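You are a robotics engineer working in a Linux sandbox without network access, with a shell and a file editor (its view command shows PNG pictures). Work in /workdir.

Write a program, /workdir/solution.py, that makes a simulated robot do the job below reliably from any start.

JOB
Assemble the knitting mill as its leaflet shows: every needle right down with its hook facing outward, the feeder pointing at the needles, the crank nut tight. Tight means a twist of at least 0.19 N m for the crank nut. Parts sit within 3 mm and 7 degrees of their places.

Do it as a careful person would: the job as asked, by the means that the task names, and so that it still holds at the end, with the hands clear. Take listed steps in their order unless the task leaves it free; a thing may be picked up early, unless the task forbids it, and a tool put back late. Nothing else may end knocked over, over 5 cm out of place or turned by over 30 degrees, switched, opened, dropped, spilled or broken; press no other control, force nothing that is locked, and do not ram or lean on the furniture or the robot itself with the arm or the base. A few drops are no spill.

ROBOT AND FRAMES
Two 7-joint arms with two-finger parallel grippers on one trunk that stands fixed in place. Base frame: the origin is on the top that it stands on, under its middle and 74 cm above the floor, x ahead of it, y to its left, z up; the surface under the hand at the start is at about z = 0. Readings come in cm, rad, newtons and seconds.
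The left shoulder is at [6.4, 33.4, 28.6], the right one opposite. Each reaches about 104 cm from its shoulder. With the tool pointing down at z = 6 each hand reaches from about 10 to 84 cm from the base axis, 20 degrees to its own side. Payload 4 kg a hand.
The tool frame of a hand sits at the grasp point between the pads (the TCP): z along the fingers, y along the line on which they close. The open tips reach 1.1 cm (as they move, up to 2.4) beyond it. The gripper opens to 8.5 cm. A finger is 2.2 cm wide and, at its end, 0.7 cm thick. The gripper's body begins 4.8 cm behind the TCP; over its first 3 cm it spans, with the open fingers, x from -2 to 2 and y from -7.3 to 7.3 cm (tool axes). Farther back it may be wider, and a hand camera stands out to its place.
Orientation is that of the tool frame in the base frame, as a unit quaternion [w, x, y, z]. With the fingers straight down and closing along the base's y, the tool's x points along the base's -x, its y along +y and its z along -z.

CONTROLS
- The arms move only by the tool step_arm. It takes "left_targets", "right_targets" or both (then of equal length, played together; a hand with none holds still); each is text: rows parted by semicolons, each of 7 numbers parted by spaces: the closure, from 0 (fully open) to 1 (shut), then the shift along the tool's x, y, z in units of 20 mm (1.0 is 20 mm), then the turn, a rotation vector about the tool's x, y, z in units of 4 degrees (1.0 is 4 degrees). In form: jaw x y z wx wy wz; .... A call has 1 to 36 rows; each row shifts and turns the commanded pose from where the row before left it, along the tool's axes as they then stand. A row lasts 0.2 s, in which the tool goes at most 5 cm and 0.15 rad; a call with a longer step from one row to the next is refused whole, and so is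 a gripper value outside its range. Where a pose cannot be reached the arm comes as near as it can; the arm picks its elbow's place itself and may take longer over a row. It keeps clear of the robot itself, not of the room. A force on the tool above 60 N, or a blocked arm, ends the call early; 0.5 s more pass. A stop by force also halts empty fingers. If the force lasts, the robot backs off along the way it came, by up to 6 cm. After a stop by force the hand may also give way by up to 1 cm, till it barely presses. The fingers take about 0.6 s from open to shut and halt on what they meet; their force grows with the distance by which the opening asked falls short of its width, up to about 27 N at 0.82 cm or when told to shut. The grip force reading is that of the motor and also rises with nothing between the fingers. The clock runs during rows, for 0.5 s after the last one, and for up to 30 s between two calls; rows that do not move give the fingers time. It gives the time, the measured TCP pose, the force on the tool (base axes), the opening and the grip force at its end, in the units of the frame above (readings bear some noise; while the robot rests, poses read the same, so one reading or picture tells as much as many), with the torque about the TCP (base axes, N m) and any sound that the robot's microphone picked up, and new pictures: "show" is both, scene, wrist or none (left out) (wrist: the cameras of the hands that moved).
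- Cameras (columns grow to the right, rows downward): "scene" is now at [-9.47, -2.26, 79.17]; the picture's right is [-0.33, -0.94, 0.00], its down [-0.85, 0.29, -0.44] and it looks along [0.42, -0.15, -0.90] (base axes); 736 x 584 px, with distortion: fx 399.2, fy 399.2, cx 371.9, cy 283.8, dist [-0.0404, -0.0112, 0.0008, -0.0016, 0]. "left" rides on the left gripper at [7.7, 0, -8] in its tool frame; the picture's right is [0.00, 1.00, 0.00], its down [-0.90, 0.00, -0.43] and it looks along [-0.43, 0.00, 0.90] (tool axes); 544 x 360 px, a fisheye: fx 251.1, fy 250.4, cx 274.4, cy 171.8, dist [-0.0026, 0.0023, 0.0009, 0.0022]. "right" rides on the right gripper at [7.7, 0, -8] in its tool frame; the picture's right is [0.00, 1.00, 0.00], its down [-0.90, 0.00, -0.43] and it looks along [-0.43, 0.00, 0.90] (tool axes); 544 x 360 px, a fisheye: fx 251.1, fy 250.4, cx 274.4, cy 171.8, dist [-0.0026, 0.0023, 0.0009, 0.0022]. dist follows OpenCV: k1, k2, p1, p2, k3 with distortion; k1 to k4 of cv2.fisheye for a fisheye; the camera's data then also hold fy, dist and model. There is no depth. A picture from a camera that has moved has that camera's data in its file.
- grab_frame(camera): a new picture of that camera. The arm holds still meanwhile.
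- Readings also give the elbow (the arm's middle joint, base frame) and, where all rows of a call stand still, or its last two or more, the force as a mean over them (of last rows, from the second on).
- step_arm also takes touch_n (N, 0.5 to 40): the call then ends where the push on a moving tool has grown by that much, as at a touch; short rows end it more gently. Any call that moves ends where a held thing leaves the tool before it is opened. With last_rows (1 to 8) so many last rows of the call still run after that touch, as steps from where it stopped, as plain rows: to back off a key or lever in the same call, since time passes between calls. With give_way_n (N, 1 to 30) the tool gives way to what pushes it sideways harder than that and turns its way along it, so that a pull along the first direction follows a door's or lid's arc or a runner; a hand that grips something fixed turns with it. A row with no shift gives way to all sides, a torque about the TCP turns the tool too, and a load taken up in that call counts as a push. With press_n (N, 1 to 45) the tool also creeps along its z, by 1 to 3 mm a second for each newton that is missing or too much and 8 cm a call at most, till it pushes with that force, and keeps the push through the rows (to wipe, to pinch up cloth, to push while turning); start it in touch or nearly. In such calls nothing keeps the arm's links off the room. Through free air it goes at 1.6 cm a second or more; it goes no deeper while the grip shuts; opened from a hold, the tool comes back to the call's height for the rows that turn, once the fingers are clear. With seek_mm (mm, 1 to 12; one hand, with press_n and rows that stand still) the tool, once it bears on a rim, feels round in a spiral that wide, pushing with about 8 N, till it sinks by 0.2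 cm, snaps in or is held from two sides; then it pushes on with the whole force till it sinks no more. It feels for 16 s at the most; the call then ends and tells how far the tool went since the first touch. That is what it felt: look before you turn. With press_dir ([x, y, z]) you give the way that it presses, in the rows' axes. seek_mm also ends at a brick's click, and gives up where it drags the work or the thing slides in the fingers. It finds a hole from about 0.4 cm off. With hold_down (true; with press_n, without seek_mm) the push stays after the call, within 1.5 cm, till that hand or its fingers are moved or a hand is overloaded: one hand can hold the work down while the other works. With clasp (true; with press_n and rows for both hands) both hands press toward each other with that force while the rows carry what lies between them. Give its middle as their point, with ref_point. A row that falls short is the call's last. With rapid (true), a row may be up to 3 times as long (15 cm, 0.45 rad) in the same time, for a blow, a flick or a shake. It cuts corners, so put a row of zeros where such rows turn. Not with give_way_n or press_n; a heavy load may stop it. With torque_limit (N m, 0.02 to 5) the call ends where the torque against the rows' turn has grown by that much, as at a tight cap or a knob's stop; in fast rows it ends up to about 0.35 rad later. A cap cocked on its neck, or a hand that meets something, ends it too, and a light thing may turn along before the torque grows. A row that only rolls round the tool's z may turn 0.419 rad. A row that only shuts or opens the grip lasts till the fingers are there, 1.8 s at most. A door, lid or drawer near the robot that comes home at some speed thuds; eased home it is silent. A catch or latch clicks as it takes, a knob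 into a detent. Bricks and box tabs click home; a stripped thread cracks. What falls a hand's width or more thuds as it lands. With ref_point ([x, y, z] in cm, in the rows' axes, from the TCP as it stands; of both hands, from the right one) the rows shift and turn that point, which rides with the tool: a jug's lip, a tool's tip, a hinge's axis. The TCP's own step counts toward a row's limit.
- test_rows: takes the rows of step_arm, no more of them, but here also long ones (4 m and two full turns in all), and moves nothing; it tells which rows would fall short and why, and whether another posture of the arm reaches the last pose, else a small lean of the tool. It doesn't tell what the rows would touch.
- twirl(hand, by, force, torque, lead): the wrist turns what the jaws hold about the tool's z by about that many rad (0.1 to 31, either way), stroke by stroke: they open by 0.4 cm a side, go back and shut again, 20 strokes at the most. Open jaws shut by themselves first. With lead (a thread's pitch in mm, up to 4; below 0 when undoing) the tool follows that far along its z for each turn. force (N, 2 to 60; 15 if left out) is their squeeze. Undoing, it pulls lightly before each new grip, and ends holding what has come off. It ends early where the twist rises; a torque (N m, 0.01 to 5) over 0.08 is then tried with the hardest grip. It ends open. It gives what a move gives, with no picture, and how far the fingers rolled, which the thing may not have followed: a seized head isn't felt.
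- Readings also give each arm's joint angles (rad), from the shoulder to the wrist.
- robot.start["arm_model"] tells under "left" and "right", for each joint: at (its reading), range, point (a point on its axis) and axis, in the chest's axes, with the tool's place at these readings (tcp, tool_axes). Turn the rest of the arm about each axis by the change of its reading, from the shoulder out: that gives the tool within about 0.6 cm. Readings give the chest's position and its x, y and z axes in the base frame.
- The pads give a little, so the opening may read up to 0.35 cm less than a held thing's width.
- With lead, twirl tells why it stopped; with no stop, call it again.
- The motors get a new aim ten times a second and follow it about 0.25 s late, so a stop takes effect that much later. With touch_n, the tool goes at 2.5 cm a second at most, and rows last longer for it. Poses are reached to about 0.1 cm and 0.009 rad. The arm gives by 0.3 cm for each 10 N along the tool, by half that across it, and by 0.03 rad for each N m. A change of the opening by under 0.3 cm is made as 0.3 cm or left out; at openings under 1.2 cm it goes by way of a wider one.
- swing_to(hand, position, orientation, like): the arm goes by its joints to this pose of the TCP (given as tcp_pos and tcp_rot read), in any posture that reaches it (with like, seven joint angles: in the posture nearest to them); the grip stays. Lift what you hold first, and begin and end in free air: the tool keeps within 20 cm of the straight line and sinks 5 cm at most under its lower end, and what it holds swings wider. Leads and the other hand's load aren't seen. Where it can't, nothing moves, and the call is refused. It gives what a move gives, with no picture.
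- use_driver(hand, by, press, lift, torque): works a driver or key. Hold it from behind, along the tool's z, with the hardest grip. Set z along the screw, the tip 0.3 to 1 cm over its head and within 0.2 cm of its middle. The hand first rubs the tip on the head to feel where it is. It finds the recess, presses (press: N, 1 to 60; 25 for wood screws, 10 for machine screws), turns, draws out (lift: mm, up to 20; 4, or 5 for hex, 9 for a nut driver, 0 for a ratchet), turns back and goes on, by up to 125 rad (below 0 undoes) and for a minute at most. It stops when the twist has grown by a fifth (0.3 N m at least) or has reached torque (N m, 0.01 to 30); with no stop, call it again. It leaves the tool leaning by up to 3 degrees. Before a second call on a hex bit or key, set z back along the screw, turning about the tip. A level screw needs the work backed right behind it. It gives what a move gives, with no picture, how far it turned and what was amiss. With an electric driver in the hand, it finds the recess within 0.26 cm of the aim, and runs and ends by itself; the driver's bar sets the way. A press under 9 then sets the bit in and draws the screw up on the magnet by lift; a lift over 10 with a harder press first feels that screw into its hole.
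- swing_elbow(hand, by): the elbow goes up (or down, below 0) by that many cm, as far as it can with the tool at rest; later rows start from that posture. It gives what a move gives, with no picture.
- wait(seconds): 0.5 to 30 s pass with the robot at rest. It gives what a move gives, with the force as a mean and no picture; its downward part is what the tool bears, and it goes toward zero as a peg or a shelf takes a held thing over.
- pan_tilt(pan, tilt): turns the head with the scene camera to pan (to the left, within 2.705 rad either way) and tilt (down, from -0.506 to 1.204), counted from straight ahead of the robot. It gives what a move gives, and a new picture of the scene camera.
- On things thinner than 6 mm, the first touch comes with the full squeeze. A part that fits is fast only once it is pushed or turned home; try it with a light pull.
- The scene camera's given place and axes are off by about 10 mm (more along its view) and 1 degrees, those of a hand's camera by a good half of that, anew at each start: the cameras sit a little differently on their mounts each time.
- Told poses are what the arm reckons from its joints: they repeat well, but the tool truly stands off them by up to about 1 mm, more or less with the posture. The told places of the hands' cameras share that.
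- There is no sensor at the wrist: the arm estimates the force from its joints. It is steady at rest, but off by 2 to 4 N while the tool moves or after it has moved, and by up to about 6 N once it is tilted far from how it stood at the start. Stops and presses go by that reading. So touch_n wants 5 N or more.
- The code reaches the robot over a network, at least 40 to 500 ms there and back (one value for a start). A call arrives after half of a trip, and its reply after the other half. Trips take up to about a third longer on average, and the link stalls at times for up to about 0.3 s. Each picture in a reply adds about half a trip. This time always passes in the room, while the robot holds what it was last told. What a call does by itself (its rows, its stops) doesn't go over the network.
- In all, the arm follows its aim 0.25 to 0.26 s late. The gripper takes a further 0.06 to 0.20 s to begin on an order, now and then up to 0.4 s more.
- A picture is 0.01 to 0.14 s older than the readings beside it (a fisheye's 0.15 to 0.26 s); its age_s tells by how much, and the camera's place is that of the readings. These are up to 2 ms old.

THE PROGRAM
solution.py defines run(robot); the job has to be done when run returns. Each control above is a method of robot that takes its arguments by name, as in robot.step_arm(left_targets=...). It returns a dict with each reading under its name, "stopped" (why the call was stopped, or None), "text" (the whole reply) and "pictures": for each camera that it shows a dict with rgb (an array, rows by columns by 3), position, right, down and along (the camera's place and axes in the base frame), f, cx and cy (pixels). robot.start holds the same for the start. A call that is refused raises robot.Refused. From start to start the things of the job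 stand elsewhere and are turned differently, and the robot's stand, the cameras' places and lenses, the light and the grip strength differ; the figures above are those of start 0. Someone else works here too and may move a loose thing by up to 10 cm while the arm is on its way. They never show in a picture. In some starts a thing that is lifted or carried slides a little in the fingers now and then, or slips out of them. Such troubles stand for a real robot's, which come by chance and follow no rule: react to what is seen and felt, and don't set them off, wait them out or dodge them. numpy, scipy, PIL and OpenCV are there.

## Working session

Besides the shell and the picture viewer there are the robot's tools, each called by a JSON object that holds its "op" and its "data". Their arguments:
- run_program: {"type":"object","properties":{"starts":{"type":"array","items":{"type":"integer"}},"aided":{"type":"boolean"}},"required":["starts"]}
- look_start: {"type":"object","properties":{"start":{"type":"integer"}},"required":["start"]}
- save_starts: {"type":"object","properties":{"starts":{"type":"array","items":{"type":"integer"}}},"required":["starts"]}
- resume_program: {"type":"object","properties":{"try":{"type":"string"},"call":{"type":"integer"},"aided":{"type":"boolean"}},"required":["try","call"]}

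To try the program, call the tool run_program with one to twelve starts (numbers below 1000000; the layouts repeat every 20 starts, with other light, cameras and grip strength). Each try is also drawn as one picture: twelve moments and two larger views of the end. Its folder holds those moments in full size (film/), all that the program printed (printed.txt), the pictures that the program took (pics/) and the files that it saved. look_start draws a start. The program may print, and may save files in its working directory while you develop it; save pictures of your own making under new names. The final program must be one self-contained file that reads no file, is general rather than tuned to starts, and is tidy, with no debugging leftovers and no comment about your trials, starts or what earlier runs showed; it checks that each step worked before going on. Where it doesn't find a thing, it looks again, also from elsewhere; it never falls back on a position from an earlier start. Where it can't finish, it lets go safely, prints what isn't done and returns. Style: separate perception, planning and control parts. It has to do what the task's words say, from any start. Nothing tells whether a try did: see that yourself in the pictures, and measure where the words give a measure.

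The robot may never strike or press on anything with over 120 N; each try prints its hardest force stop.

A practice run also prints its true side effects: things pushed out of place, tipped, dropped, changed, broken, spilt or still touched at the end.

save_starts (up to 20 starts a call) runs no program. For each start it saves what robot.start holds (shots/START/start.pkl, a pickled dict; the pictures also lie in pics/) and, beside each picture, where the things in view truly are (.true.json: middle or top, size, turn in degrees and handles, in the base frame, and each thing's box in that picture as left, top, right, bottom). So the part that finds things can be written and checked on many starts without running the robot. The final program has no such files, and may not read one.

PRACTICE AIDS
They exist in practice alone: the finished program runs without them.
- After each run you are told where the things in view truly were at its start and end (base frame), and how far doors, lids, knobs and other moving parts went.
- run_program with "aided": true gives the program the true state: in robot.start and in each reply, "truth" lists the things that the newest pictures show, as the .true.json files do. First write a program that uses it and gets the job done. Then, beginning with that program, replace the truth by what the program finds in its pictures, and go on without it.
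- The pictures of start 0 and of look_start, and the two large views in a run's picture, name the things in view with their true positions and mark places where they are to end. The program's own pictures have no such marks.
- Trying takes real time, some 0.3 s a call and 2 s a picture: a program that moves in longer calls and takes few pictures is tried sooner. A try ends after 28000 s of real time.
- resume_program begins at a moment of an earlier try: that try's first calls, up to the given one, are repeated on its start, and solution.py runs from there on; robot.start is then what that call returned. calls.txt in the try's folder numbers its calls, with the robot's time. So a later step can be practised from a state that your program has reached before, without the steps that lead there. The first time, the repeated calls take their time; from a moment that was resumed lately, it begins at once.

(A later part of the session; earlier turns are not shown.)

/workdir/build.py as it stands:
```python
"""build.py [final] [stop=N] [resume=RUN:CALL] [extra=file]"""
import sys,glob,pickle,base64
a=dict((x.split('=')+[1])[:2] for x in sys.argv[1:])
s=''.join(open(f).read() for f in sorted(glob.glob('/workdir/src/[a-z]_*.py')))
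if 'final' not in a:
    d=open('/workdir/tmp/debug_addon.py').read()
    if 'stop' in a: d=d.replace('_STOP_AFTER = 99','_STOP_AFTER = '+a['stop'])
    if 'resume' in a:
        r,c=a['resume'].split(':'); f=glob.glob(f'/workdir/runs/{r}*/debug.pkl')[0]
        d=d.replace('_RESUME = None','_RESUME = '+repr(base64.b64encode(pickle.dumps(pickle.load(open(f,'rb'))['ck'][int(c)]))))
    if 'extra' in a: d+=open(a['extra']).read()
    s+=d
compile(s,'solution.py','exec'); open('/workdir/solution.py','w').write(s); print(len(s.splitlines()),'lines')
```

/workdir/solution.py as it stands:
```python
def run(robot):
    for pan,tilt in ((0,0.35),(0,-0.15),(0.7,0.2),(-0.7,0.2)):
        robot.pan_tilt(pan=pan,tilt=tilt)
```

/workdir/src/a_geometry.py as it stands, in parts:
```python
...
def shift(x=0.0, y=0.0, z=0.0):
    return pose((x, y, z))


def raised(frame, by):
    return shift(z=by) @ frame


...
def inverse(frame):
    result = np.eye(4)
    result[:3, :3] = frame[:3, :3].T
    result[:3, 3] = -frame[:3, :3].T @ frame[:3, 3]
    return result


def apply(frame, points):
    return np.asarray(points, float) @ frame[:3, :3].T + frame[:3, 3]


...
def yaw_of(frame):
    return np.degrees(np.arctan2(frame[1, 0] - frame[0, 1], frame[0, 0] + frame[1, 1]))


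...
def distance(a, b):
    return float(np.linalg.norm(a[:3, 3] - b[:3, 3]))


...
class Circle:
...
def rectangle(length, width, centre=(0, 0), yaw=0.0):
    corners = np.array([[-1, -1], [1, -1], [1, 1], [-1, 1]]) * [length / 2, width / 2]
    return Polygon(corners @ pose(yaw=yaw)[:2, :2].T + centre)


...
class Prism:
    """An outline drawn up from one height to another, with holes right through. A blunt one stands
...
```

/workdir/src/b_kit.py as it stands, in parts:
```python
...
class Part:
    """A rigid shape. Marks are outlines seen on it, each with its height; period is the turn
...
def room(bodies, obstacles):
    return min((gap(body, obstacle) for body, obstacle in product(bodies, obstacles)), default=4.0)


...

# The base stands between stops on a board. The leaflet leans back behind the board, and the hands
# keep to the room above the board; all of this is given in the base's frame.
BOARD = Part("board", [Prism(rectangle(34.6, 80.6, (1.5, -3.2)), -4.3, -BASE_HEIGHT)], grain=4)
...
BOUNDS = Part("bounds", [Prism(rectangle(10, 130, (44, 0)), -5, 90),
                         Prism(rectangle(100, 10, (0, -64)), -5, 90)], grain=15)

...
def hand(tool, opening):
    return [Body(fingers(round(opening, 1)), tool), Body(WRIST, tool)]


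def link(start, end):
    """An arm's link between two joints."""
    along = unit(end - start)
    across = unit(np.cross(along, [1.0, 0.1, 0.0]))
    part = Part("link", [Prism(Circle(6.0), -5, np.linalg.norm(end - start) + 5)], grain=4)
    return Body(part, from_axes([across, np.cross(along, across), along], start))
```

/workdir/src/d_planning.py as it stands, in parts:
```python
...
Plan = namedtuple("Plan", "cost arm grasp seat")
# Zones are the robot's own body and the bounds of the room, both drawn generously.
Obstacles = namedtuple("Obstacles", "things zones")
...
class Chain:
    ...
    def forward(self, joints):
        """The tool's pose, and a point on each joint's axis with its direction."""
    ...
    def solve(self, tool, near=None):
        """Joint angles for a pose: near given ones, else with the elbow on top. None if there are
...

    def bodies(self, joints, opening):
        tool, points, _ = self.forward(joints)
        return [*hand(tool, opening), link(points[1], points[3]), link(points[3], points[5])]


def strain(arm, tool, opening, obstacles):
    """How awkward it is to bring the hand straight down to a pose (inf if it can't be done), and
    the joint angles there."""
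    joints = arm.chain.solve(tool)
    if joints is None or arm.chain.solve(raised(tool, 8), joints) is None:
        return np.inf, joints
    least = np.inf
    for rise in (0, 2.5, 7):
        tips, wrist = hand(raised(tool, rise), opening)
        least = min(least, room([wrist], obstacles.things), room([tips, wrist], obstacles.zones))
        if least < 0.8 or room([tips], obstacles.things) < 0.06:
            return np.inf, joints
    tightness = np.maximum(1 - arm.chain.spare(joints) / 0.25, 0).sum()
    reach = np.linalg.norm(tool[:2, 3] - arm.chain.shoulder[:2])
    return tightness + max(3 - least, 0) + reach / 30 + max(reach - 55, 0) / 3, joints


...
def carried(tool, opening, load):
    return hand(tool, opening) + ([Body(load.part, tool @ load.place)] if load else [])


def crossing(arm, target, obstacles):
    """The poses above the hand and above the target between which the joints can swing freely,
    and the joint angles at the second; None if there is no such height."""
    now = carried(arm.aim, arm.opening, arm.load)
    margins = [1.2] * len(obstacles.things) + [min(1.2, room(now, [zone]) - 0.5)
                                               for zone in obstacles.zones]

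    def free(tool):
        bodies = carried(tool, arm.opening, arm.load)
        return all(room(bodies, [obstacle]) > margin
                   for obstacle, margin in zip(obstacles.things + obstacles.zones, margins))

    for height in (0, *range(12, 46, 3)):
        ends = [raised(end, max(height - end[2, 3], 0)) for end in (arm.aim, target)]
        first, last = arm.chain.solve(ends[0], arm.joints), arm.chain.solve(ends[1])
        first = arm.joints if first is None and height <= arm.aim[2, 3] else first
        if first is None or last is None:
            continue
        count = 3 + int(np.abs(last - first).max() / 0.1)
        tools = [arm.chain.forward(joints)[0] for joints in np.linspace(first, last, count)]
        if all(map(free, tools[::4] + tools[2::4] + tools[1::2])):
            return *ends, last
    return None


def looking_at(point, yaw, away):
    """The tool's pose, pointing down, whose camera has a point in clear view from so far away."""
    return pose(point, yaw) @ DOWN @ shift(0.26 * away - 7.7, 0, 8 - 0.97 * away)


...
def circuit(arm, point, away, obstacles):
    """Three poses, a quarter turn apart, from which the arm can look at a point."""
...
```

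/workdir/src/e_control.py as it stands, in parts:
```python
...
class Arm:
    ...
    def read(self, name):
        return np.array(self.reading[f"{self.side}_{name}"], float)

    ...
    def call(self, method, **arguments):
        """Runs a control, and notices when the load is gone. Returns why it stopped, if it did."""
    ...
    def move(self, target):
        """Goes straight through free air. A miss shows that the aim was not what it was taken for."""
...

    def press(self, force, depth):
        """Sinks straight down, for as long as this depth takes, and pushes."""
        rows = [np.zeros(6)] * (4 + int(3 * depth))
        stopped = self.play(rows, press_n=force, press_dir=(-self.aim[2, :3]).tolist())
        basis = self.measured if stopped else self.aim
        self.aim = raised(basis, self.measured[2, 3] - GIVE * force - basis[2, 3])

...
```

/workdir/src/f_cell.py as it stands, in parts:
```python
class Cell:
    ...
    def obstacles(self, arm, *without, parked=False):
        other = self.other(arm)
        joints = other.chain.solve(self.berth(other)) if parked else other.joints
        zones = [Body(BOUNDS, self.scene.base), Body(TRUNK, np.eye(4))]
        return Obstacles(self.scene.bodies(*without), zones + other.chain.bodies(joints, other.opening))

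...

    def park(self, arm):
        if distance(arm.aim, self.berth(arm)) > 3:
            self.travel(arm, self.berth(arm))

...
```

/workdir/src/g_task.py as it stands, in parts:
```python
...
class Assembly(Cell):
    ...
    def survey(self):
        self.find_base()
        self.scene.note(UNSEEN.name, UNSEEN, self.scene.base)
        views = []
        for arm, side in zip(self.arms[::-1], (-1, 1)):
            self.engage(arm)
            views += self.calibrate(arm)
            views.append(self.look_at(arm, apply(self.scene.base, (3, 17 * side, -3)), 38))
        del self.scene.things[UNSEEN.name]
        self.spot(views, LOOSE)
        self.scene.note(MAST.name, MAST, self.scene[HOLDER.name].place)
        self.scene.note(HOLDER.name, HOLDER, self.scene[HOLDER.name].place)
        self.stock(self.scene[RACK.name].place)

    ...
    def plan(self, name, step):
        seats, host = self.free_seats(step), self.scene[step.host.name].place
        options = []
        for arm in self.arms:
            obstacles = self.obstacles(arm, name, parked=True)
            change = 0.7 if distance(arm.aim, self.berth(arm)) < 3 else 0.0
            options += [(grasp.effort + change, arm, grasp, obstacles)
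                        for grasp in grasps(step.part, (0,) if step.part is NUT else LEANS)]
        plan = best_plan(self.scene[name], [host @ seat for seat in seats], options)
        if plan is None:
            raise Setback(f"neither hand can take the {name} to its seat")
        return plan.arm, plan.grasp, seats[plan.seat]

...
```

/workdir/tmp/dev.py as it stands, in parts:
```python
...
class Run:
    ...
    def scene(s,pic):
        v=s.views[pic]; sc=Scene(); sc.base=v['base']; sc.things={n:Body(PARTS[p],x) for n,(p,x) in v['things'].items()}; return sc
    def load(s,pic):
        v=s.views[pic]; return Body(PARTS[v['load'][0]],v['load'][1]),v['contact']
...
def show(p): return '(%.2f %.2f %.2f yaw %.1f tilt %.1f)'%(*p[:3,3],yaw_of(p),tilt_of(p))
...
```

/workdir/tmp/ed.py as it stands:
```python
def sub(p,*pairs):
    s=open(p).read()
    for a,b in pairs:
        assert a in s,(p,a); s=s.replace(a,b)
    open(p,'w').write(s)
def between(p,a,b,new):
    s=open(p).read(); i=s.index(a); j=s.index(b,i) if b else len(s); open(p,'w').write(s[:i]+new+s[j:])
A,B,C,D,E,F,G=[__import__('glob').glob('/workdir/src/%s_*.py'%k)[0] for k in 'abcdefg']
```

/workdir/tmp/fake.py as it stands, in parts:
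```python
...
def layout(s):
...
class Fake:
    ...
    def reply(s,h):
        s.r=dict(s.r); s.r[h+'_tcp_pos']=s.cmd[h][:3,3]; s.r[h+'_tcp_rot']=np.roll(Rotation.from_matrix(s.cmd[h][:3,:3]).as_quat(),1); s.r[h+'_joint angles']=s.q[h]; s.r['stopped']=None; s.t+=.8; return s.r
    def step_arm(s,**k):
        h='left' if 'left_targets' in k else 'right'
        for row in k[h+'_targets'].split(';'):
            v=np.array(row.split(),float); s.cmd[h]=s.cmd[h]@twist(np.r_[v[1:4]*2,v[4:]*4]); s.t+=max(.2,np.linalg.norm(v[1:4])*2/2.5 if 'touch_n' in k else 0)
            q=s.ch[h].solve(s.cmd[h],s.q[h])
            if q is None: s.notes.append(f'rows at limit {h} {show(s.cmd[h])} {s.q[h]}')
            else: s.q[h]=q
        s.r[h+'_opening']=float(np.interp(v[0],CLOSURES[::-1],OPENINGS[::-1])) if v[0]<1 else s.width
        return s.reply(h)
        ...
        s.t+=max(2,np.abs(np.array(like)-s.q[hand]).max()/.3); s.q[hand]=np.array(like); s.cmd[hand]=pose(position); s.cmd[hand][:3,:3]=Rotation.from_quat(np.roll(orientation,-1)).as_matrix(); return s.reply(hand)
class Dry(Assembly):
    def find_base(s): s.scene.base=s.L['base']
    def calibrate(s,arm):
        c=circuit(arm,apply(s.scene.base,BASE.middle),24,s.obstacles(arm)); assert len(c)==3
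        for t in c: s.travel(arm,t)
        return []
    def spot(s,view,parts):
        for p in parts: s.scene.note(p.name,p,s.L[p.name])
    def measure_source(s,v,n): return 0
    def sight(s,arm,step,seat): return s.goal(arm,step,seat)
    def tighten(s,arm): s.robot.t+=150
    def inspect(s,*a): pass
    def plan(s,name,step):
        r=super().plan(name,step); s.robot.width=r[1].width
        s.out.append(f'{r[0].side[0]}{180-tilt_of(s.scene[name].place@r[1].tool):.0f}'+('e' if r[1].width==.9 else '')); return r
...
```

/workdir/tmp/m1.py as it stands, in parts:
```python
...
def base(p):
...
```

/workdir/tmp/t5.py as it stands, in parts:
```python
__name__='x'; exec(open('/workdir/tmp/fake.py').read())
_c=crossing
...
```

View /workdir/tmp/v022.png

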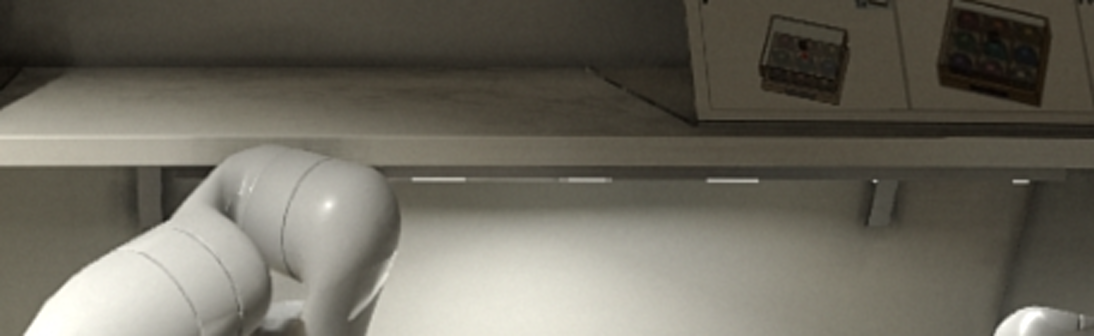

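```bash
cd /workdir
cat > tmp/e1.py <<'EOF'
exec(open('/workdir/tmp/ed.py').read())
sub(B,('''# The base stands between stops on a board. The leaflet leans back behind the board, and the hands
# keep to the room above the board; all of this is given in the base's frame.''',
'''# The base stands between stops on a board, and the leaflet leans back behind the board. The bounds
# are the two walls and the shelf with its lamp and brackets. All this is in the base's frame.'''),
('''                         Prism(rectangle(100, 10, (0, -64)), -5, 90)], grain=15)''',
'''                         Prism(rectangle(100, 10, (0, -64)), -5, 90),
                         Prism(rectangle(30, 160, (33, 10)), 61.5, 110),
                         Prism(rectangle(10, 160, (39, 10)), 51, 62)], grain=15)'''),
('''part = Part("link", [Prism(Circle(6.0), -5, np.linalg.norm(end - start) + 5)], grain=4)''',
'''part = Part("link", [Prism(Circle(6.0), -4, np.linalg.norm(end - start) + 4)], grain=4)'''))
sub(D,('''# Zones are the robot's own body and the bounds of the room, both drawn generously.''','''# Zones are the bounds of the room and then the robot's own body, all drawn generously.'''))
between(D,'def crossing(','def looking_at(','''def crossing(arm, target, obstacles):
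    """The poses near the hand and above the target between which the joints can swing freely,
    and the joint angles at the second; None if there are none."""
    bounds = obstacles.zones[:1]
    now = carried(arm.aim, arm.opening, arm.load)
    margins = [1.2] * len(obstacles.things) + [min(1.2, room(now, [zone]) - 0.5)
                                               for zone in obstacles.zones]
    link_margin = min(0.5, room(arm.chain.links(arm.joints), bounds) - 0.3)

    def free(joints):
        bodies = carried(arm.chain.forward(joints)[0], arm.opening, arm.load)
        return all(room(bodies, [obstacle]) > margin
                   for obstacle, margin in zip(obstacles.things + obstacles.zones, margins))

    for back, height in product((0, 7, 14), (0, *range(12, 46, 3))):
        start, end = (raised(end, max(height - end[2, 3], 0)) for end in (arm.aim, target))
        start = shift(-back) @ start
        first, last = arm.chain.solve(start, arm.joints), arm.chain.solve(end)
        first = arm.joints if first is None and distance(start, arm.aim) < 0.1 else first
        if first is None or last is None or back and arm.aim[2, 3] < 20:
            continue
        path = list(np.linspace(first, last, 3 + int(np.abs(last - first).max() / 0.1)))
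        if (all(map(free, path[::4] + path[2::4] + path[1::2]))
                and all(room(arm.chain.links(joints), bounds) > link_margin for joints in path)):
            return start, end, last
    return None


''')
sub(D,('''    def bodies(self, joints, opening):
        tool, points, _ = self.forward(joints)
        return [*hand(tool, opening), link(points[1], points[3]), link(points[3], points[5])]
''','''    def links(self, joints):
        points = self.forward(joints)[1]
        return [link(points[1], points[3]), link(points[3], points[5])]

    def bodies(self, joints, opening):
        return hand(self.forward(joints)[0], opening) + self.links(joints)
'''))
sub('/workdir/tmp/fake.py',('''        h='left' if 'left_targets' in k else 'right'
''','''        h='left' if 'left_targets' in k else 'right'
        if 'press_n' in k: s.cmd[h]=raised(s.cmd[h],-s.sink); s.t+=3
'''),('''    def sight(s,arm,step,seat): return''','''    def sight(s,arm,step,seat): s.robot.sink=step.entry+.5; return'''))
EOF
python tmp/e1.py; nproc; (for i in 0 1 2 3; do python tmp/fake.py $(seq $((i*5)) $((i*5+4))) > tmp/fake$i.txt 2>&1 & done; wait); cat tmp/fake[0-3].txt | cut -c1-200
```

```text
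2
0 ok l0 l0 r0 r0 r20e r30 r20 r10e r20 r10 r0 r0 r0 r0 r0 r0 r0 r0 sim 831s cpu 36s 0 []
1 ok l0 l20 r0 r0 r30e r30 r20e l0 l0 l0 r10e r10 r10 r0 r0 r0 l0 l0 sim 847s cpu 38s 0 []
2 ok l0 l20 r0 r0 r20e r20 r20 r10 r10 r0 r0 r0 r0 r0 r0 r0 l0 l0 sim 815s cpu 40s 0 []
3 FAIL neither hand can take the yarn feeder to its seat l0 l0 r0 r0 r20e r20 r20 r10 r10 r0 r0 r0 r0 r0 r0 r0 l0 sim 773s cpu 36s 0 []
4 FAIL the left arm has no free way  sim 0s cpu 1s 0 []
5 FAIL the right arm has no free way  sim 12s cpu 2s 0 []
6 ok l0 l20 r0 r0 r20 l0 r10 r0 r0 r0 r0 r0 r0 r0 r0 r0 l0 l0 sim 854s cpu 37s 0 []
7 ok l0 l0 r0 r0 r20e r20e r30 r10e r20 r20 r0 r0 r0 r0 r0 r0 r0 r0 sim 851s cpu 41s 0 []
8 ok l0 l10 l0 r0 r20 l0 r10 r0 r0 r0 r0 r0 r0 r0 r0 r0 l0 l0 sim 851s cpu 41s 0 []
9 ok l0 r0 r0 r0 r20e r30 r20 r10e r20 r10 r0 r0 r0 r0 r0 r0 r0 r0 sim 842s cpu 35s 0 []
10 ok l0 l20 r0 r0 r20 l0 r10 r0 r0 r0 r0 r0 r0 r0 r0 r0 l0 l0 sim 856s cpu 37s 0 []
11 ok l0 l0 r0 r0 r20e r30 r20 r10e r20 r10 r0 r0 r0 r0 r0 r0 r0 r0 sim 824s cpu 35s 0 []
12 ok l0 r0 r0 r0 r20e r20e r20 r10e r20 r10 r0 r0 r0 r0 r0 r0 r0 r0 sim 822s cpu 38s 0 []
13 ok l0 l20 r0 r0 r30e r30 r20e l0 l0 r10e l0 r10 r10 r0 r0 r0 l0 l0 sim 875s cpu 39s 0 []
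14 ok l0 l20 r0 r0 r20e r20e r20 r10e r20 r10 r0 r0 r0 r0 r0 r0 r0 r0 sim 821s cpu 19s 0 []
15 ok l0 r0 r0 r0 r20e r20e r20 r10e r20 r10 r0 r0 r0 r0 r0 r0 r0 r0 sim 842s cpu 37s 0 []
16 ok l0 l0 r0 r0 r20e r20e r30 r10e r20 r20 r0 r0 r0 r0 r0 r0 r0 r0 sim 791s cpu 37s 0 []
17 ok l0 l10 r0 r0 r20e r20 r20 l0 r10 r0 r0 r0 r0 r0 r0 r0 l0 l0 sim 865s cpu 41s 0 []
18 ok l0 l20 r0 r0 r30e r30 r20e l0 l0 r10e l0 r10 r10 r0 r0 r0 l0 l0 sim 856s cpu 37s 0 []
19 ok l0 l20 r0 r0 r20e r20e r20 r10e r20 r10 r0 r0 r0 r0 r0 r0 r0 r0 sim 812s cpu 18s 0 []
```

```bash
cd /workdir && cat > tmp/t21.py <<'EOF'
import sys; sys.argv=['x']
exec(open('/workdir/tmp/fake.py').read().split("if __name__")[0])
_cr=crossing
def crossing(arm,target,obs):
    r=_cr(arm,target,obs)
    if r is None:
        print('no way',arm.side,show(arm.aim),show(target),arm.joints)
        now=carried(arm.aim,arm.opening,arm.load)
        print(' now',[(o.part.name,round(room(now,[o]),1)) for o in obs.things+obs.zones if room(now,[o])<4],'links',room(arm.chain.links(arm.joints),obs.zones[:1]))
        q=arm.chain.solve(target); now=carried(target,arm.opening,arm.load)
        print(' end',q,[(o.part.name,round(room(now,[o]),1)) for o in obs.things+obs.zones if room(now,[o])<4],'links',room(arm.chain.links(q),obs.zones[:1]))
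    return r
for n in (4,5):
    f=Fake(n); j=Dry(f); j.L=layout(n); j.out=[]
    try: j.survey()
    except Setback as e: print(e)
L=layout(3); print({k:show(inverse(L['base'])@v) for k,v in L.items()})
for n in range(20):
    L=layout(n); print(n,' '.join('%s(%.0f %.0f y%.0f)'%(k[-4:],*(inverse(L['base'])@v)[:2,3],yaw_of(v)) for k,v in L.items() if k in ('cam ring','needle cylinder','crank','crank nut','yarn feeder')))
EOF
python tmp/t21.py
```

```text
no way left (54.27 0.56 30.34 yaw 0.0 tilt 180.0) (33.10 52.60 28.30 yaw 0.0 tilt 180.0) [ 0.48  0.71 -0.28  0.87  0.18  1.59  2.45]
 now [('leaflet', np.float64(4.0)), ('bounds', np.float64(-0.5))] links -1.075674522770477
 end [-0.63  0.1   0.    1.84 -0.    1.21  0.63] [] links 4.0
the left arm has no free way
no way right (44.85 -10.19 26.29 yaw 0.0 tilt 179.9) (33.36 16.94 19.66 yaw 0.0 tilt 180.0) [ 0.17  0.43 -0.53  1.52  0.22  1.25  2.41]
 now [('bounds', np.float64(3.5))] links 0.9184762715894577
 end [1.07 0.7  0.   1.2  0.   1.24 2.6 ] [] links 0.10693349763965898
the right arm has no free way
{'base': '(0.00 0.00 0.00 yaw 0.0 tilt 0.0)', 'cam ring': '(9.40 21.50 -3.20 yaw 0.0 tilt 0.0)', 'needle cylinder': '(-6.40 19.60 -3.20 yaw -43.9 tilt 0.0)', 'crank': '(14.04 -13.43 -3.20 yaw -89.7 tilt 0.0)', 'crank nut': '(11.66 -26.85 -3.20 yaw -0.4 tilt 0.0)', 'yarn feeder': '(17.66 1.94 -3.20 yaw -93.5 tilt 0.0)', 'needle rack': '(-3.80 -28.50 -3.20 yaw 0.0 tilt 0.0)', 'mast holder': '(13.90 3.00 -3.20 yaw 0.0 tilt 0.0)'}
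0 ring(10 29 y0) nder(-16 24 y24) rank(14 -18 y53)  nut(12 -27 y0) eder(13 -7 y-135)
1 ring(11 31 y0) nder(-8 29 y-47) rank(14 -14 y-89)  nut(14 -25 y-0) eder(14 -4 y-89)
2 ring(9 22 y0) nder(-11 26 y-29) rank(14 -14 y-89)  nut(14 -27 y0) eder(14 -4 y-91)
3 ring(9 22 y0) nder(-6 20 y-44) rank(14 -13 y-90)  nut(12 -27 y-0) eder(18 2 y-94)
4 ring(9 22 y-0) nder(-8 26 y-1) rank(12 -16 y-112)  nut(16 -25 y-0) eder(14 -4 y-88)
5 ring(9 22 y0) nder(-14 26 y0) rank(10 -19 y-165)  nut(12 -27 y2) eder(14 -4 y-91)
6 ring(8 27 y-0) nder(-11 21 y-35) rank(13 -15 y-21)  nut(15 -25 y-1) eder(14 -4 y-89)
7 ring(14 29 y-0) nder(-8 30 y17) rank(14 -14 y-89)  nut(12 -27 y0) eder(17 -3 y171)
8 ring(9 22 y0) nder(-9 25 y68) rank(15 -12 y-79)  nut(14 -26 y0) eder(14 -4 y-90)
9 ring(6 30 y-0) nder(-16 22 y-6) rank(14 -14 y-89)  nut(12 -27 y1) eder(17 -3 y177)
10 ring(7 20 y0) nder(-11 27 y50) rank(16 -17 y95)  nut(15 -26 y0) eder(14 -4 y-91)
11 ring(16 29 y-0) nder(-13 24 y-44) rank(14 -14 y-88)  nut(14 -26 y-0) eder(14 -6 y88)
12 ring(6 26 y-0) nder(-16 21 y-1) rank(14 -13 y-89)  nut(13 -26 y1) eder(14 -4 y-90)
13 ring(10 29 y0) nder(-7 26 y-7) rank(14 -14 y-89)  nut(12 -27 y1) eder(13 -6 y-105)
14 ring(10 29 y-0) nder(-10 30 y-34) rank(13 -13 y-79)  nut(12 -26 y0) eder(14 -4 y-97)
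15 ring(12 29 y0) nder(-14 22 y7) rank(17 -17 y135)  nut(11 -26 y-1) eder(13 -8 y86)
16 ring(9 31 y0) nder(-13 25 y-25) rank(14 -14 y-80)  nut(12 -27 y1) eder(14 -4 y-103)
17 ring(8 23 y0) nder(-8 26 y70) rank(16 -15 y-134)  nut(12 -27 y1) eder(14 -6 y150)
18 ring(10 25 y-0) nder(-6 24 y43) rank(14 -13 y-89)  nut(13 -27 y0) eder(14 -4 y-90)
19 ring(10 27 y-0) nder(-12 30 y0) rank(14 -14 y-89)  nut(12 -27 y0) eder(14 -4 y-89)
```

```bash
cd /workdir && cat > tmp/e2.py <<'EOF'
exec(open('/workdir/tmp/ed.py').read())
between(D,'def crossing(','def looking_at(','''def crossing(arm, target, obstacles):
    """The poses above the hand and above the target between which the joints can swing freely,
    and the joint angles at the second; None if there is no such height."""
    now = carried(arm.aim, arm.opening, arm.load)
    margins = [1.2] * len(obstacles.things) + [min(1.2, room(now, [zone]) - 0.5)
                                               for zone in obstacles.zones]

    def free(joints):
        bodies = carried(arm.chain.forward(joints)[0], arm.opening, arm.load)
        return (all(room(bodies, [obstacle]) > margin
                    for obstacle, margin in zip(obstacles.things + obstacles.zones, margins))
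                and room([arm.chain.forearm(joints)], obstacles.zones[:1]) > -1)

    for height in (0, *range(12, 37, 3)):
        ends = [raised(end, max(height - end[2, 3], 0)) for end in (arm.aim, target)]
        first, last = arm.chain.solve(ends[0], arm.joints), arm.chain.solve(ends[1])
        first = arm.joints if first is None and height <= arm.aim[2, 3] else first
        if first is None or last is None:
            continue
        path = list(np.linspace(first, last, 3 + int(np.abs(last - first).max() / 0.1)))
        if all(map(free, path[::4] + path[2::4] + path[1::2])):
            return *ends, last
    return None


''')
between(D,'    def links(self','def strain(','''    def forearm(self, joints):
        return link(*self.forward(joints)[1][[3, 5]])

    def bodies(self, joints, opening):
        tool, points, _ = self.forward(joints)
        return [*hand(tool, opening), link(points[1], points[3]), self.forearm(joints)]


''')
sub(F,('''    def park(self, arm):''','''    def withdraw(self, arm):
        """Brings the hand straight down and back from under the shelf."""
        target = arm.aim.copy()
        target[:3, 3] = np.minimum(target[:3, 3], self.scene.base[:3, 3] + (9, np.inf, 22))
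        arm.move(target)

    def park(self, arm):'''))
sub(G,('''        views = []
        for arm, side in zip(''','''        for arm in self.arms:
            self.withdraw(arm)
        views = []
        for arm, side in zip('''))
EOF
python tmp/e2.py; sed -i 's/^for n in (4,5):/for n in range(20):/; /^L=layout(3)/,$d' tmp/t21.py; sed -i "s/,'links',room(arm.chain.links(arm.joints),obs.zones\[:1\]))/)/; s/,'links',room(arm.chain.links(q),obs.zones\[:1\]))/)/" tmp/t21.py; python tmp/t21.py; python build.py
```

```text
no way right (37.30 -26.93 26.30 yaw 180.0 tilt 179.9) (33.36 1.94 19.66 yaw 0.0 tilt 180.0) [ 2.13 -0.57  1.42  1.95  0.58  1.33  2.25]
 now []
 end [0.9  0.43 0.   1.69 0.   1.03 2.76] []
the right arm has no free way
no way right (41.10 -34.62 26.30 yaw 0.0 tilt 180.0) (33.36 -3.06 19.66 yaw 0.0 tilt 180.0) [ 2.05 -0.76  1.38  1.87  0.74  1.48  2.33]
 now []
 end [ 0.83  0.35  0.    1.81 -0.    0.98  2.84] []
the right arm has no free way
1547 lines
```

```bash
cd /workdir && cat >> tmp/t21.py <<'EOF'
    else: continue
    arm=j.arms[1]; obs=j.obstacles(arm); print(n, f.start['right_joint angles'],f.start['right_elbow'],j.scene.base[:3,3])
    c=circuit(arm,apply(j.scene.base,BASE.middle),24,obs); q=arm.chain.solve(raised(c[0],5))
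    for x in np.linspace(arm.joints,q,8):
        t,p,_=arm.chain.forward(x); b=carried(t,8.5,None)
        print(show(t),p[3],[(o.part.name,round(room(b,[o]),1)) for o in obs.things+obs.zones if room(b,[o])<3],round(room([arm.chain.forearm(x)],obs.zones[:1]),1))
EOF
python tmp/t21.py; python - <<'EOF'
import pickle,numpy as np
for s in range(20):
    st=pickle.load(open(f'/workdir/shots/{s}/start.pkl','rb')); print(s,np.round(st['left_joint angles'][:3],1),np.round(st['left_elbow']),np.round(st['right_joint angles'][:3],1),np.round(st['right_elbow']))
EOF
```

```text
no way right (37.30 -26.93 26.30 yaw 180.0 tilt 179.9) (33.36 1.94 19.66 yaw 0.0 tilt 180.0) [ 2.13 -0.57  1.42  1.95  0.58  1.33  2.25]
 now []
 end [0.9  0.43 0.   1.69 0.   1.03 2.76] []
the right arm has no free way
3 [2.054, -0.504, 1.264, 1.684, 0.478, 1.616, 2.332] [16.11, -50.08, 65.7] [32.1  3.6  4.3]
(37.33 -26.97 26.32 yaw -162.9 tilt 179.9) [ 18.54 -51.17  64.43] [] -2.7
(37.69 -24.26 31.70 yaw 18.5 tilt 172.2) [ 13.22 -48.51  67.05] [] -0.1
(37.28 -20.59 35.41 yaw 4.8 tilt 166.7) [  9.23 -44.41  68.98] [] 4.0
(36.56 -16.09 36.95 yaw -8.6 tilt 163.8) [  6.92 -39.37  70.18] [] 4.0
(35.86 -11.17 36.18 yaw -22.0 tilt 163.6) [  6.51 -33.94  70.66] [] 4.0
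(35.20 -6.35 33.37 yaw -35.4 tilt 166.4) [  8.01 -28.74  70.41] [] 4.0
(34.42 -1.97 29.20 yaw -48.8 tilt 171.9) [ 11.26 -24.35  69.43] [] 4.0
(33.35 1.92 24.65 yaw 72.9 tilt 180.0) [ 15.93 -21.26  67.75] [] 4.0
no way right (41.10 -34.62 26.30 yaw 0.0 tilt 180.0) (33.36 -3.06 19.66 yaw 0.0 tilt 180.0) [ 2.05 -0.76  1.38  1.87  0.74  1.48  2.33]
 now []
 end [ 0.83  0.35  0.    1.81 -0.    0.98  2.84] []
the right arm has no free way
15 [2.051, -0.721, 1.349, 1.747, 0.698, 1.581, 2.377] [19.48, -56.71, 60.6] [32.1 -1.4  4.3]
(41.11 -34.56 26.27 yaw -159.0 tilt 179.9) [ 19.95 -57.75  59.64] [] -4.3
(40.47 -31.90 32.66 yaw 21.6 tilt 171.6) [ 13.89 -55.14  63.5 ] [] -1.5
(39.19 -27.91 37.12 yaw 7.1 tilt 165.6) [  9.14 -50.81  66.58] [] 2.8
(37.82 -22.83 39.04 yaw -6.8 tilt 162.5) [  6.18 -45.31  68.82] [] 4.0
(36.69 -17.27 38.24 yaw -20.5 tilt 162.4) [  5.29 -39.25  70.19] [] 4.0
(35.78 -11.89 35.02 yaw -34.0 tilt 165.4) [  6.53 -33.33  70.66] [] 4.0
(34.78 -7.13 30.13 yaw -47.4 tilt 171.4) [  9.75 -28.21  70.22] [] 4.0
(33.36 -3.06 24.66 yaw 64.2 tilt 180.0) [ 14.58 -24.5   68.9 ] [] 4.0
0 [0.8 0.6 0.1] [23. 16. 63.] [-0.1  0.4  0.6] [ 22. -35.  68.]
1 [ 0.2  0.4 -0.5] [23. 30. 67.] [-2.2 -0.8 -1.3] [24. -8. 57.]
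2 [ 0.2  0.6 -0.5] [29. 29. 63.] [0.7 0.4 1.1] [ 19. -24.  67.]
3 [ 0.3  0.6 -0.4] [30. 26. 62.] [ 2.1 -0.5  1.3] [ 16. -50.  66.]
4 [ 0.5  0.7 -0.3] [30. 21. 61.] [0.5 0.3 1.1] [ 19. -26.  68.]
5 [0.5 0.6 1. ] [28. 23. 63.] [ 0.2  0.4 -0.5] [ 23. -31.  67.]
6 [-0.   0.4 -0.7] [21. 34. 68.] [-0.6  0.5 -1.1] [ 21. -44.  66.]
7 [ 0.6  0.5 -0.2] [24. 21. 65.] [-0.2  0.5  0.5] [ 26. -37.  65.]
8 [-0.1  0.3 -0.7] [19. 35. 68.] [-0.5  0.3 -1.2] [ 16. -40.  69.]
9 [ 0.7  0.6 -0.2] [25. 19. 63.] [-0.2  0.2  0.5] [ 16. -35.  69.]
10 [-0.1  0.4 -0.8] [21. 35. 68.] [-0.4  0.6 -1.1] [ 25. -43.  65.]
11 [0.8 0.6 0.1] [22. 17. 64.] [0.3 0.2 0.9] [ 15. -31.  70.]
12 [ 0.4  0.7 -0.3] [30. 23. 62.] [0.3 0.5 1. ] [ 27. -28.  65.]
13 [ 0.2  0.6 -0.5] [29. 28. 63.] [0.4 0.3 1. ] [ 18. -28.  69.]
14 [ 0.6  0.5 -0.1] [22. 23. 66.] [0.4 0.3 0.9] [ 19. -28.  68.]
15 [ 0.4  0.7 -0.3] [30. 24. 62.] [ 2.1 -0.7  1.3] [ 19. -57.  61.]
16 [ 0.6  0.6 -0.2] [25. 20. 64.] [-0.2  0.1  0.4] [  9. -34.  71.]
17 [ 0.7  0.5 -0. ] [22. 21. 66.] [0.3 0.5 1. ] [ 28. -27.  64.]
18 [ 0.7  0.4 -0.1] [17. 24. 68.] [0.5 0.3 1. ] [ 18. -27.  68.]
19 [ 0.7  0.5 -0. ] [22. 21. 66.] [0.4 0.3 1. ] [ 19. -28.  68.]
```

```bash
cd /workdir && cat > tmp/e3.py <<'EOF'
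exec(open('/workdir/tmp/ed.py').read())
sub(F,('''        """Brings the hand straight down and back from under the shelf."""
        target = arm.aim.copy()
''','''        """Brings the elbow up, away from the wall, and the hand back from under the shelf."""
        arm.raise_elbow()
        target = arm.aim.copy()
'''))
sub(E,('''    def press(self, force, depth):''','''    def raise_elbow(self):
        joints = self.chain.solve(self.aim)
        if joints is not None:
            rise = self.chain.forward(joints)[1][3, 2] - self.chain.forward(self.joints)[1][3, 2]
            if rise > 1.5:
                self.call(self.robot.swing_elbow, hand=self.side, by=rise - 0.3)

    def press(self, force, depth):'''))
sub('/workdir/tmp/fake.py',('''class Dry(''','''    def swing_elbow(s,hand,by):
        c=s.ch[hand]; q=s.q[hand]; z0=c.forward(q)[1][3,2]
        for _ in range(300):
            f,p,a=c.forward(q); n=np.linalg.svd(np.c_[np.cross(a,f[:3,3]-p),30*a].T)[2][-1]
            q=c.solve(s.cmd[hand],max((q+.02*n,q-.02*n),key=lambda x:c.forward(x)[1][3,2]))
            if q is None: break
            s.q[hand]=q
            if c.forward(q)[1][3,2]>z0+by: break
        return s.reply(hand)
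class Dry('''))
EOF
python tmp/e3.py; python tmp/t21.py; python build.py
```

```text
no way right (41.10 -34.62 26.30 yaw 0.0 tilt 180.0) (33.36 -3.06 19.66 yaw 0.0 tilt 180.0) [ 2.05 -0.76  1.38  1.87  0.74  1.48  2.33]
 now []
 end [ 0.83  0.35  0.    1.81 -0.    0.98  2.84] []
the right arm has no free way
15 [2.051, -0.721, 1.349, 1.747, 0.698, 1.581, 2.377] [19.48, -56.71, 60.6] [32.1 -1.4  4.3]
(41.11 -34.56 26.27 yaw -159.0 tilt 179.9) [ 19.95 -57.75  59.64] [] -4.3
(40.47 -31.90 32.66 yaw 21.6 tilt 171.6) [ 13.89 -55.14  63.5 ] [] -1.5
(39.19 -27.91 37.12 yaw 7.1 tilt 165.6) [  9.14 -50.81  66.58] [] 2.8
(37.82 -22.83 39.04 yaw -6.8 tilt 162.5) [  6.18 -45.31  68.82] [] 4.0
(36.69 -17.27 38.24 yaw -20.5 tilt 162.4) [  5.29 -39.25  70.19] [] 4.0
(35.78 -11.89 35.02 yaw -34.0 tilt 165.4) [  6.53 -33.33  70.66] [] 4.0
(34.78 -7.13 30.13 yaw -47.4 tilt 171.4) [  9.75 -28.21  70.22] [] 4.0
(33.36 -3.06 24.66 yaw 64.2 tilt 180.0) [ 14.58 -24.5   68.9 ] [] 4.0
1555 lines
```

```bash
cd /workdir && cat > solution.py <<'EOF'
def run(robot):
    for h in ('left','right'):
        try:
            r=robot.swing_elbow(hand=h,by=12)
            print(h,robot.start[h+'_elbow'],r[h+'_elbow'],r[h+'_joint angles'][:3],r['stopped'],r['time'])
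        except robot.Refused as e: print(h,'refused',e)
EOF
```

```text
(no output)
```

{"op": "run_program", "data": {"starts": [15]}}

```text
start 15: the program ran to its end; ended at 4 s after 2 calls; force stops 0; side effects: none; picture: runs/016_start15/film.png
truly, at the start (base frame, cm): cam ring middle [44.4, 27.4, 2.4], turned 79.0 degrees; needle cylinder middle [17.7, 20.9, 3.9], turned -84.0 degrees; mill needle middle [21.5, -24.9, 5.0], turned -90.0 degrees; mill needle middle [21.5, -29.9, 5.0], turned -90.0 degrees; mill needle middle [21.5, -34.9, 5.0], turned -90.0 degrees; mill needle middle [26.0, -24.9, 5.0], turned -90.0 degrees; mill needle middle [26.0, -29.9, 5.0], turned -90.0 degrees; mill needle middle [26.0, -34.9, 5.0], turned -90.0 degrees; mill needle middle [30.5, -24.9, 5.0], turned -90.0 degrees; mill needle middle [30.5, -29.9, 5.0], turned -90.0 degrees; mill needle middle [30.5, -34.9, 5.0], turned -90.0 degrees; mill needle middle [35.0, -24.9, 5.0], turned -90.0 degrees; mill needle middle [35.0, -29.9, 5.0], turned -90.0 degrees; mill needle middle [35.0, -34.9, 5.0], turned -90.0 degrees; feeder mast middle [46.0, 1.6, 6.0], turned -90.0 degrees; yarn feeder middle [45.2, -7.9, 1.7], turned 85.0 degrees
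truly, at the end (base frame, cm): cam ring middle [44.4, 27.4, 2.4], turned 79.0 degrees; needle cylinder middle [17.7, 20.9, 3.9], turned -84.0 degrees; mill needle middle [21.5, -24.9, 5.0], turned -90.0 degrees; mill needle middle [21.5, -29.9, 5.0], turned -90.0 degrees; mill needle middle [21.5, -34.9, 5.0], turned -90.0 degrees; mill needle middle [26.0, -24.9, 5.0], turned -90.0 degrees; mill needle middle [26.0, -29.9, 5.0], turned -90.0 degrees; mill needle middle [26.0, -34.9, 5.0], turned -90.0 degrees; mill needle middle [30.5, -24.9, 5.0], turned -90.0 degrees; mill needle middle [30.5, -29.9, 5.0], turned -90.0 degrees; mill needle middle [30.5, -34.9, 5.0], turned -90.0 degrees; mill needle middle [35.0, -24.9, 5.0], turned -90.0 degrees; mill needle middle [35.0, -29.9, 5.0], turned -90.0 degrees; mill needle middle [35.0, -34.9, 5.0], turned -90.0 degrees; feeder mast middle [46.0, 1.6, 6.0], turned -90.0 degrees; yarn feeder middle [45.2, -7.9, 1.7], turned 85.0 degrees
left [29.89, 24.02, 61.99] [27.8, 21.0, 62.51] [0.525, 0.634, -0.03] None 1.6
right [19.48, -56.71, 60.6] [12.29, -41.81, 69.31] [2.063, -0.274, 1.902] None 3.8
```

```bash
cd /workdir && cat > tmp/e4.py <<'EOF'
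exec(open('/workdir/tmp/ed.py').read())
between(E,'    def raise_elbow(','    def press(','''    def raise_elbow(self):
        self.call(self.robot.swing_elbow, hand=self.side, by=12)

''')
EOF
python tmp/e4.py; python tmp/t21.py; python build.py
```

```text
1551 lines
```

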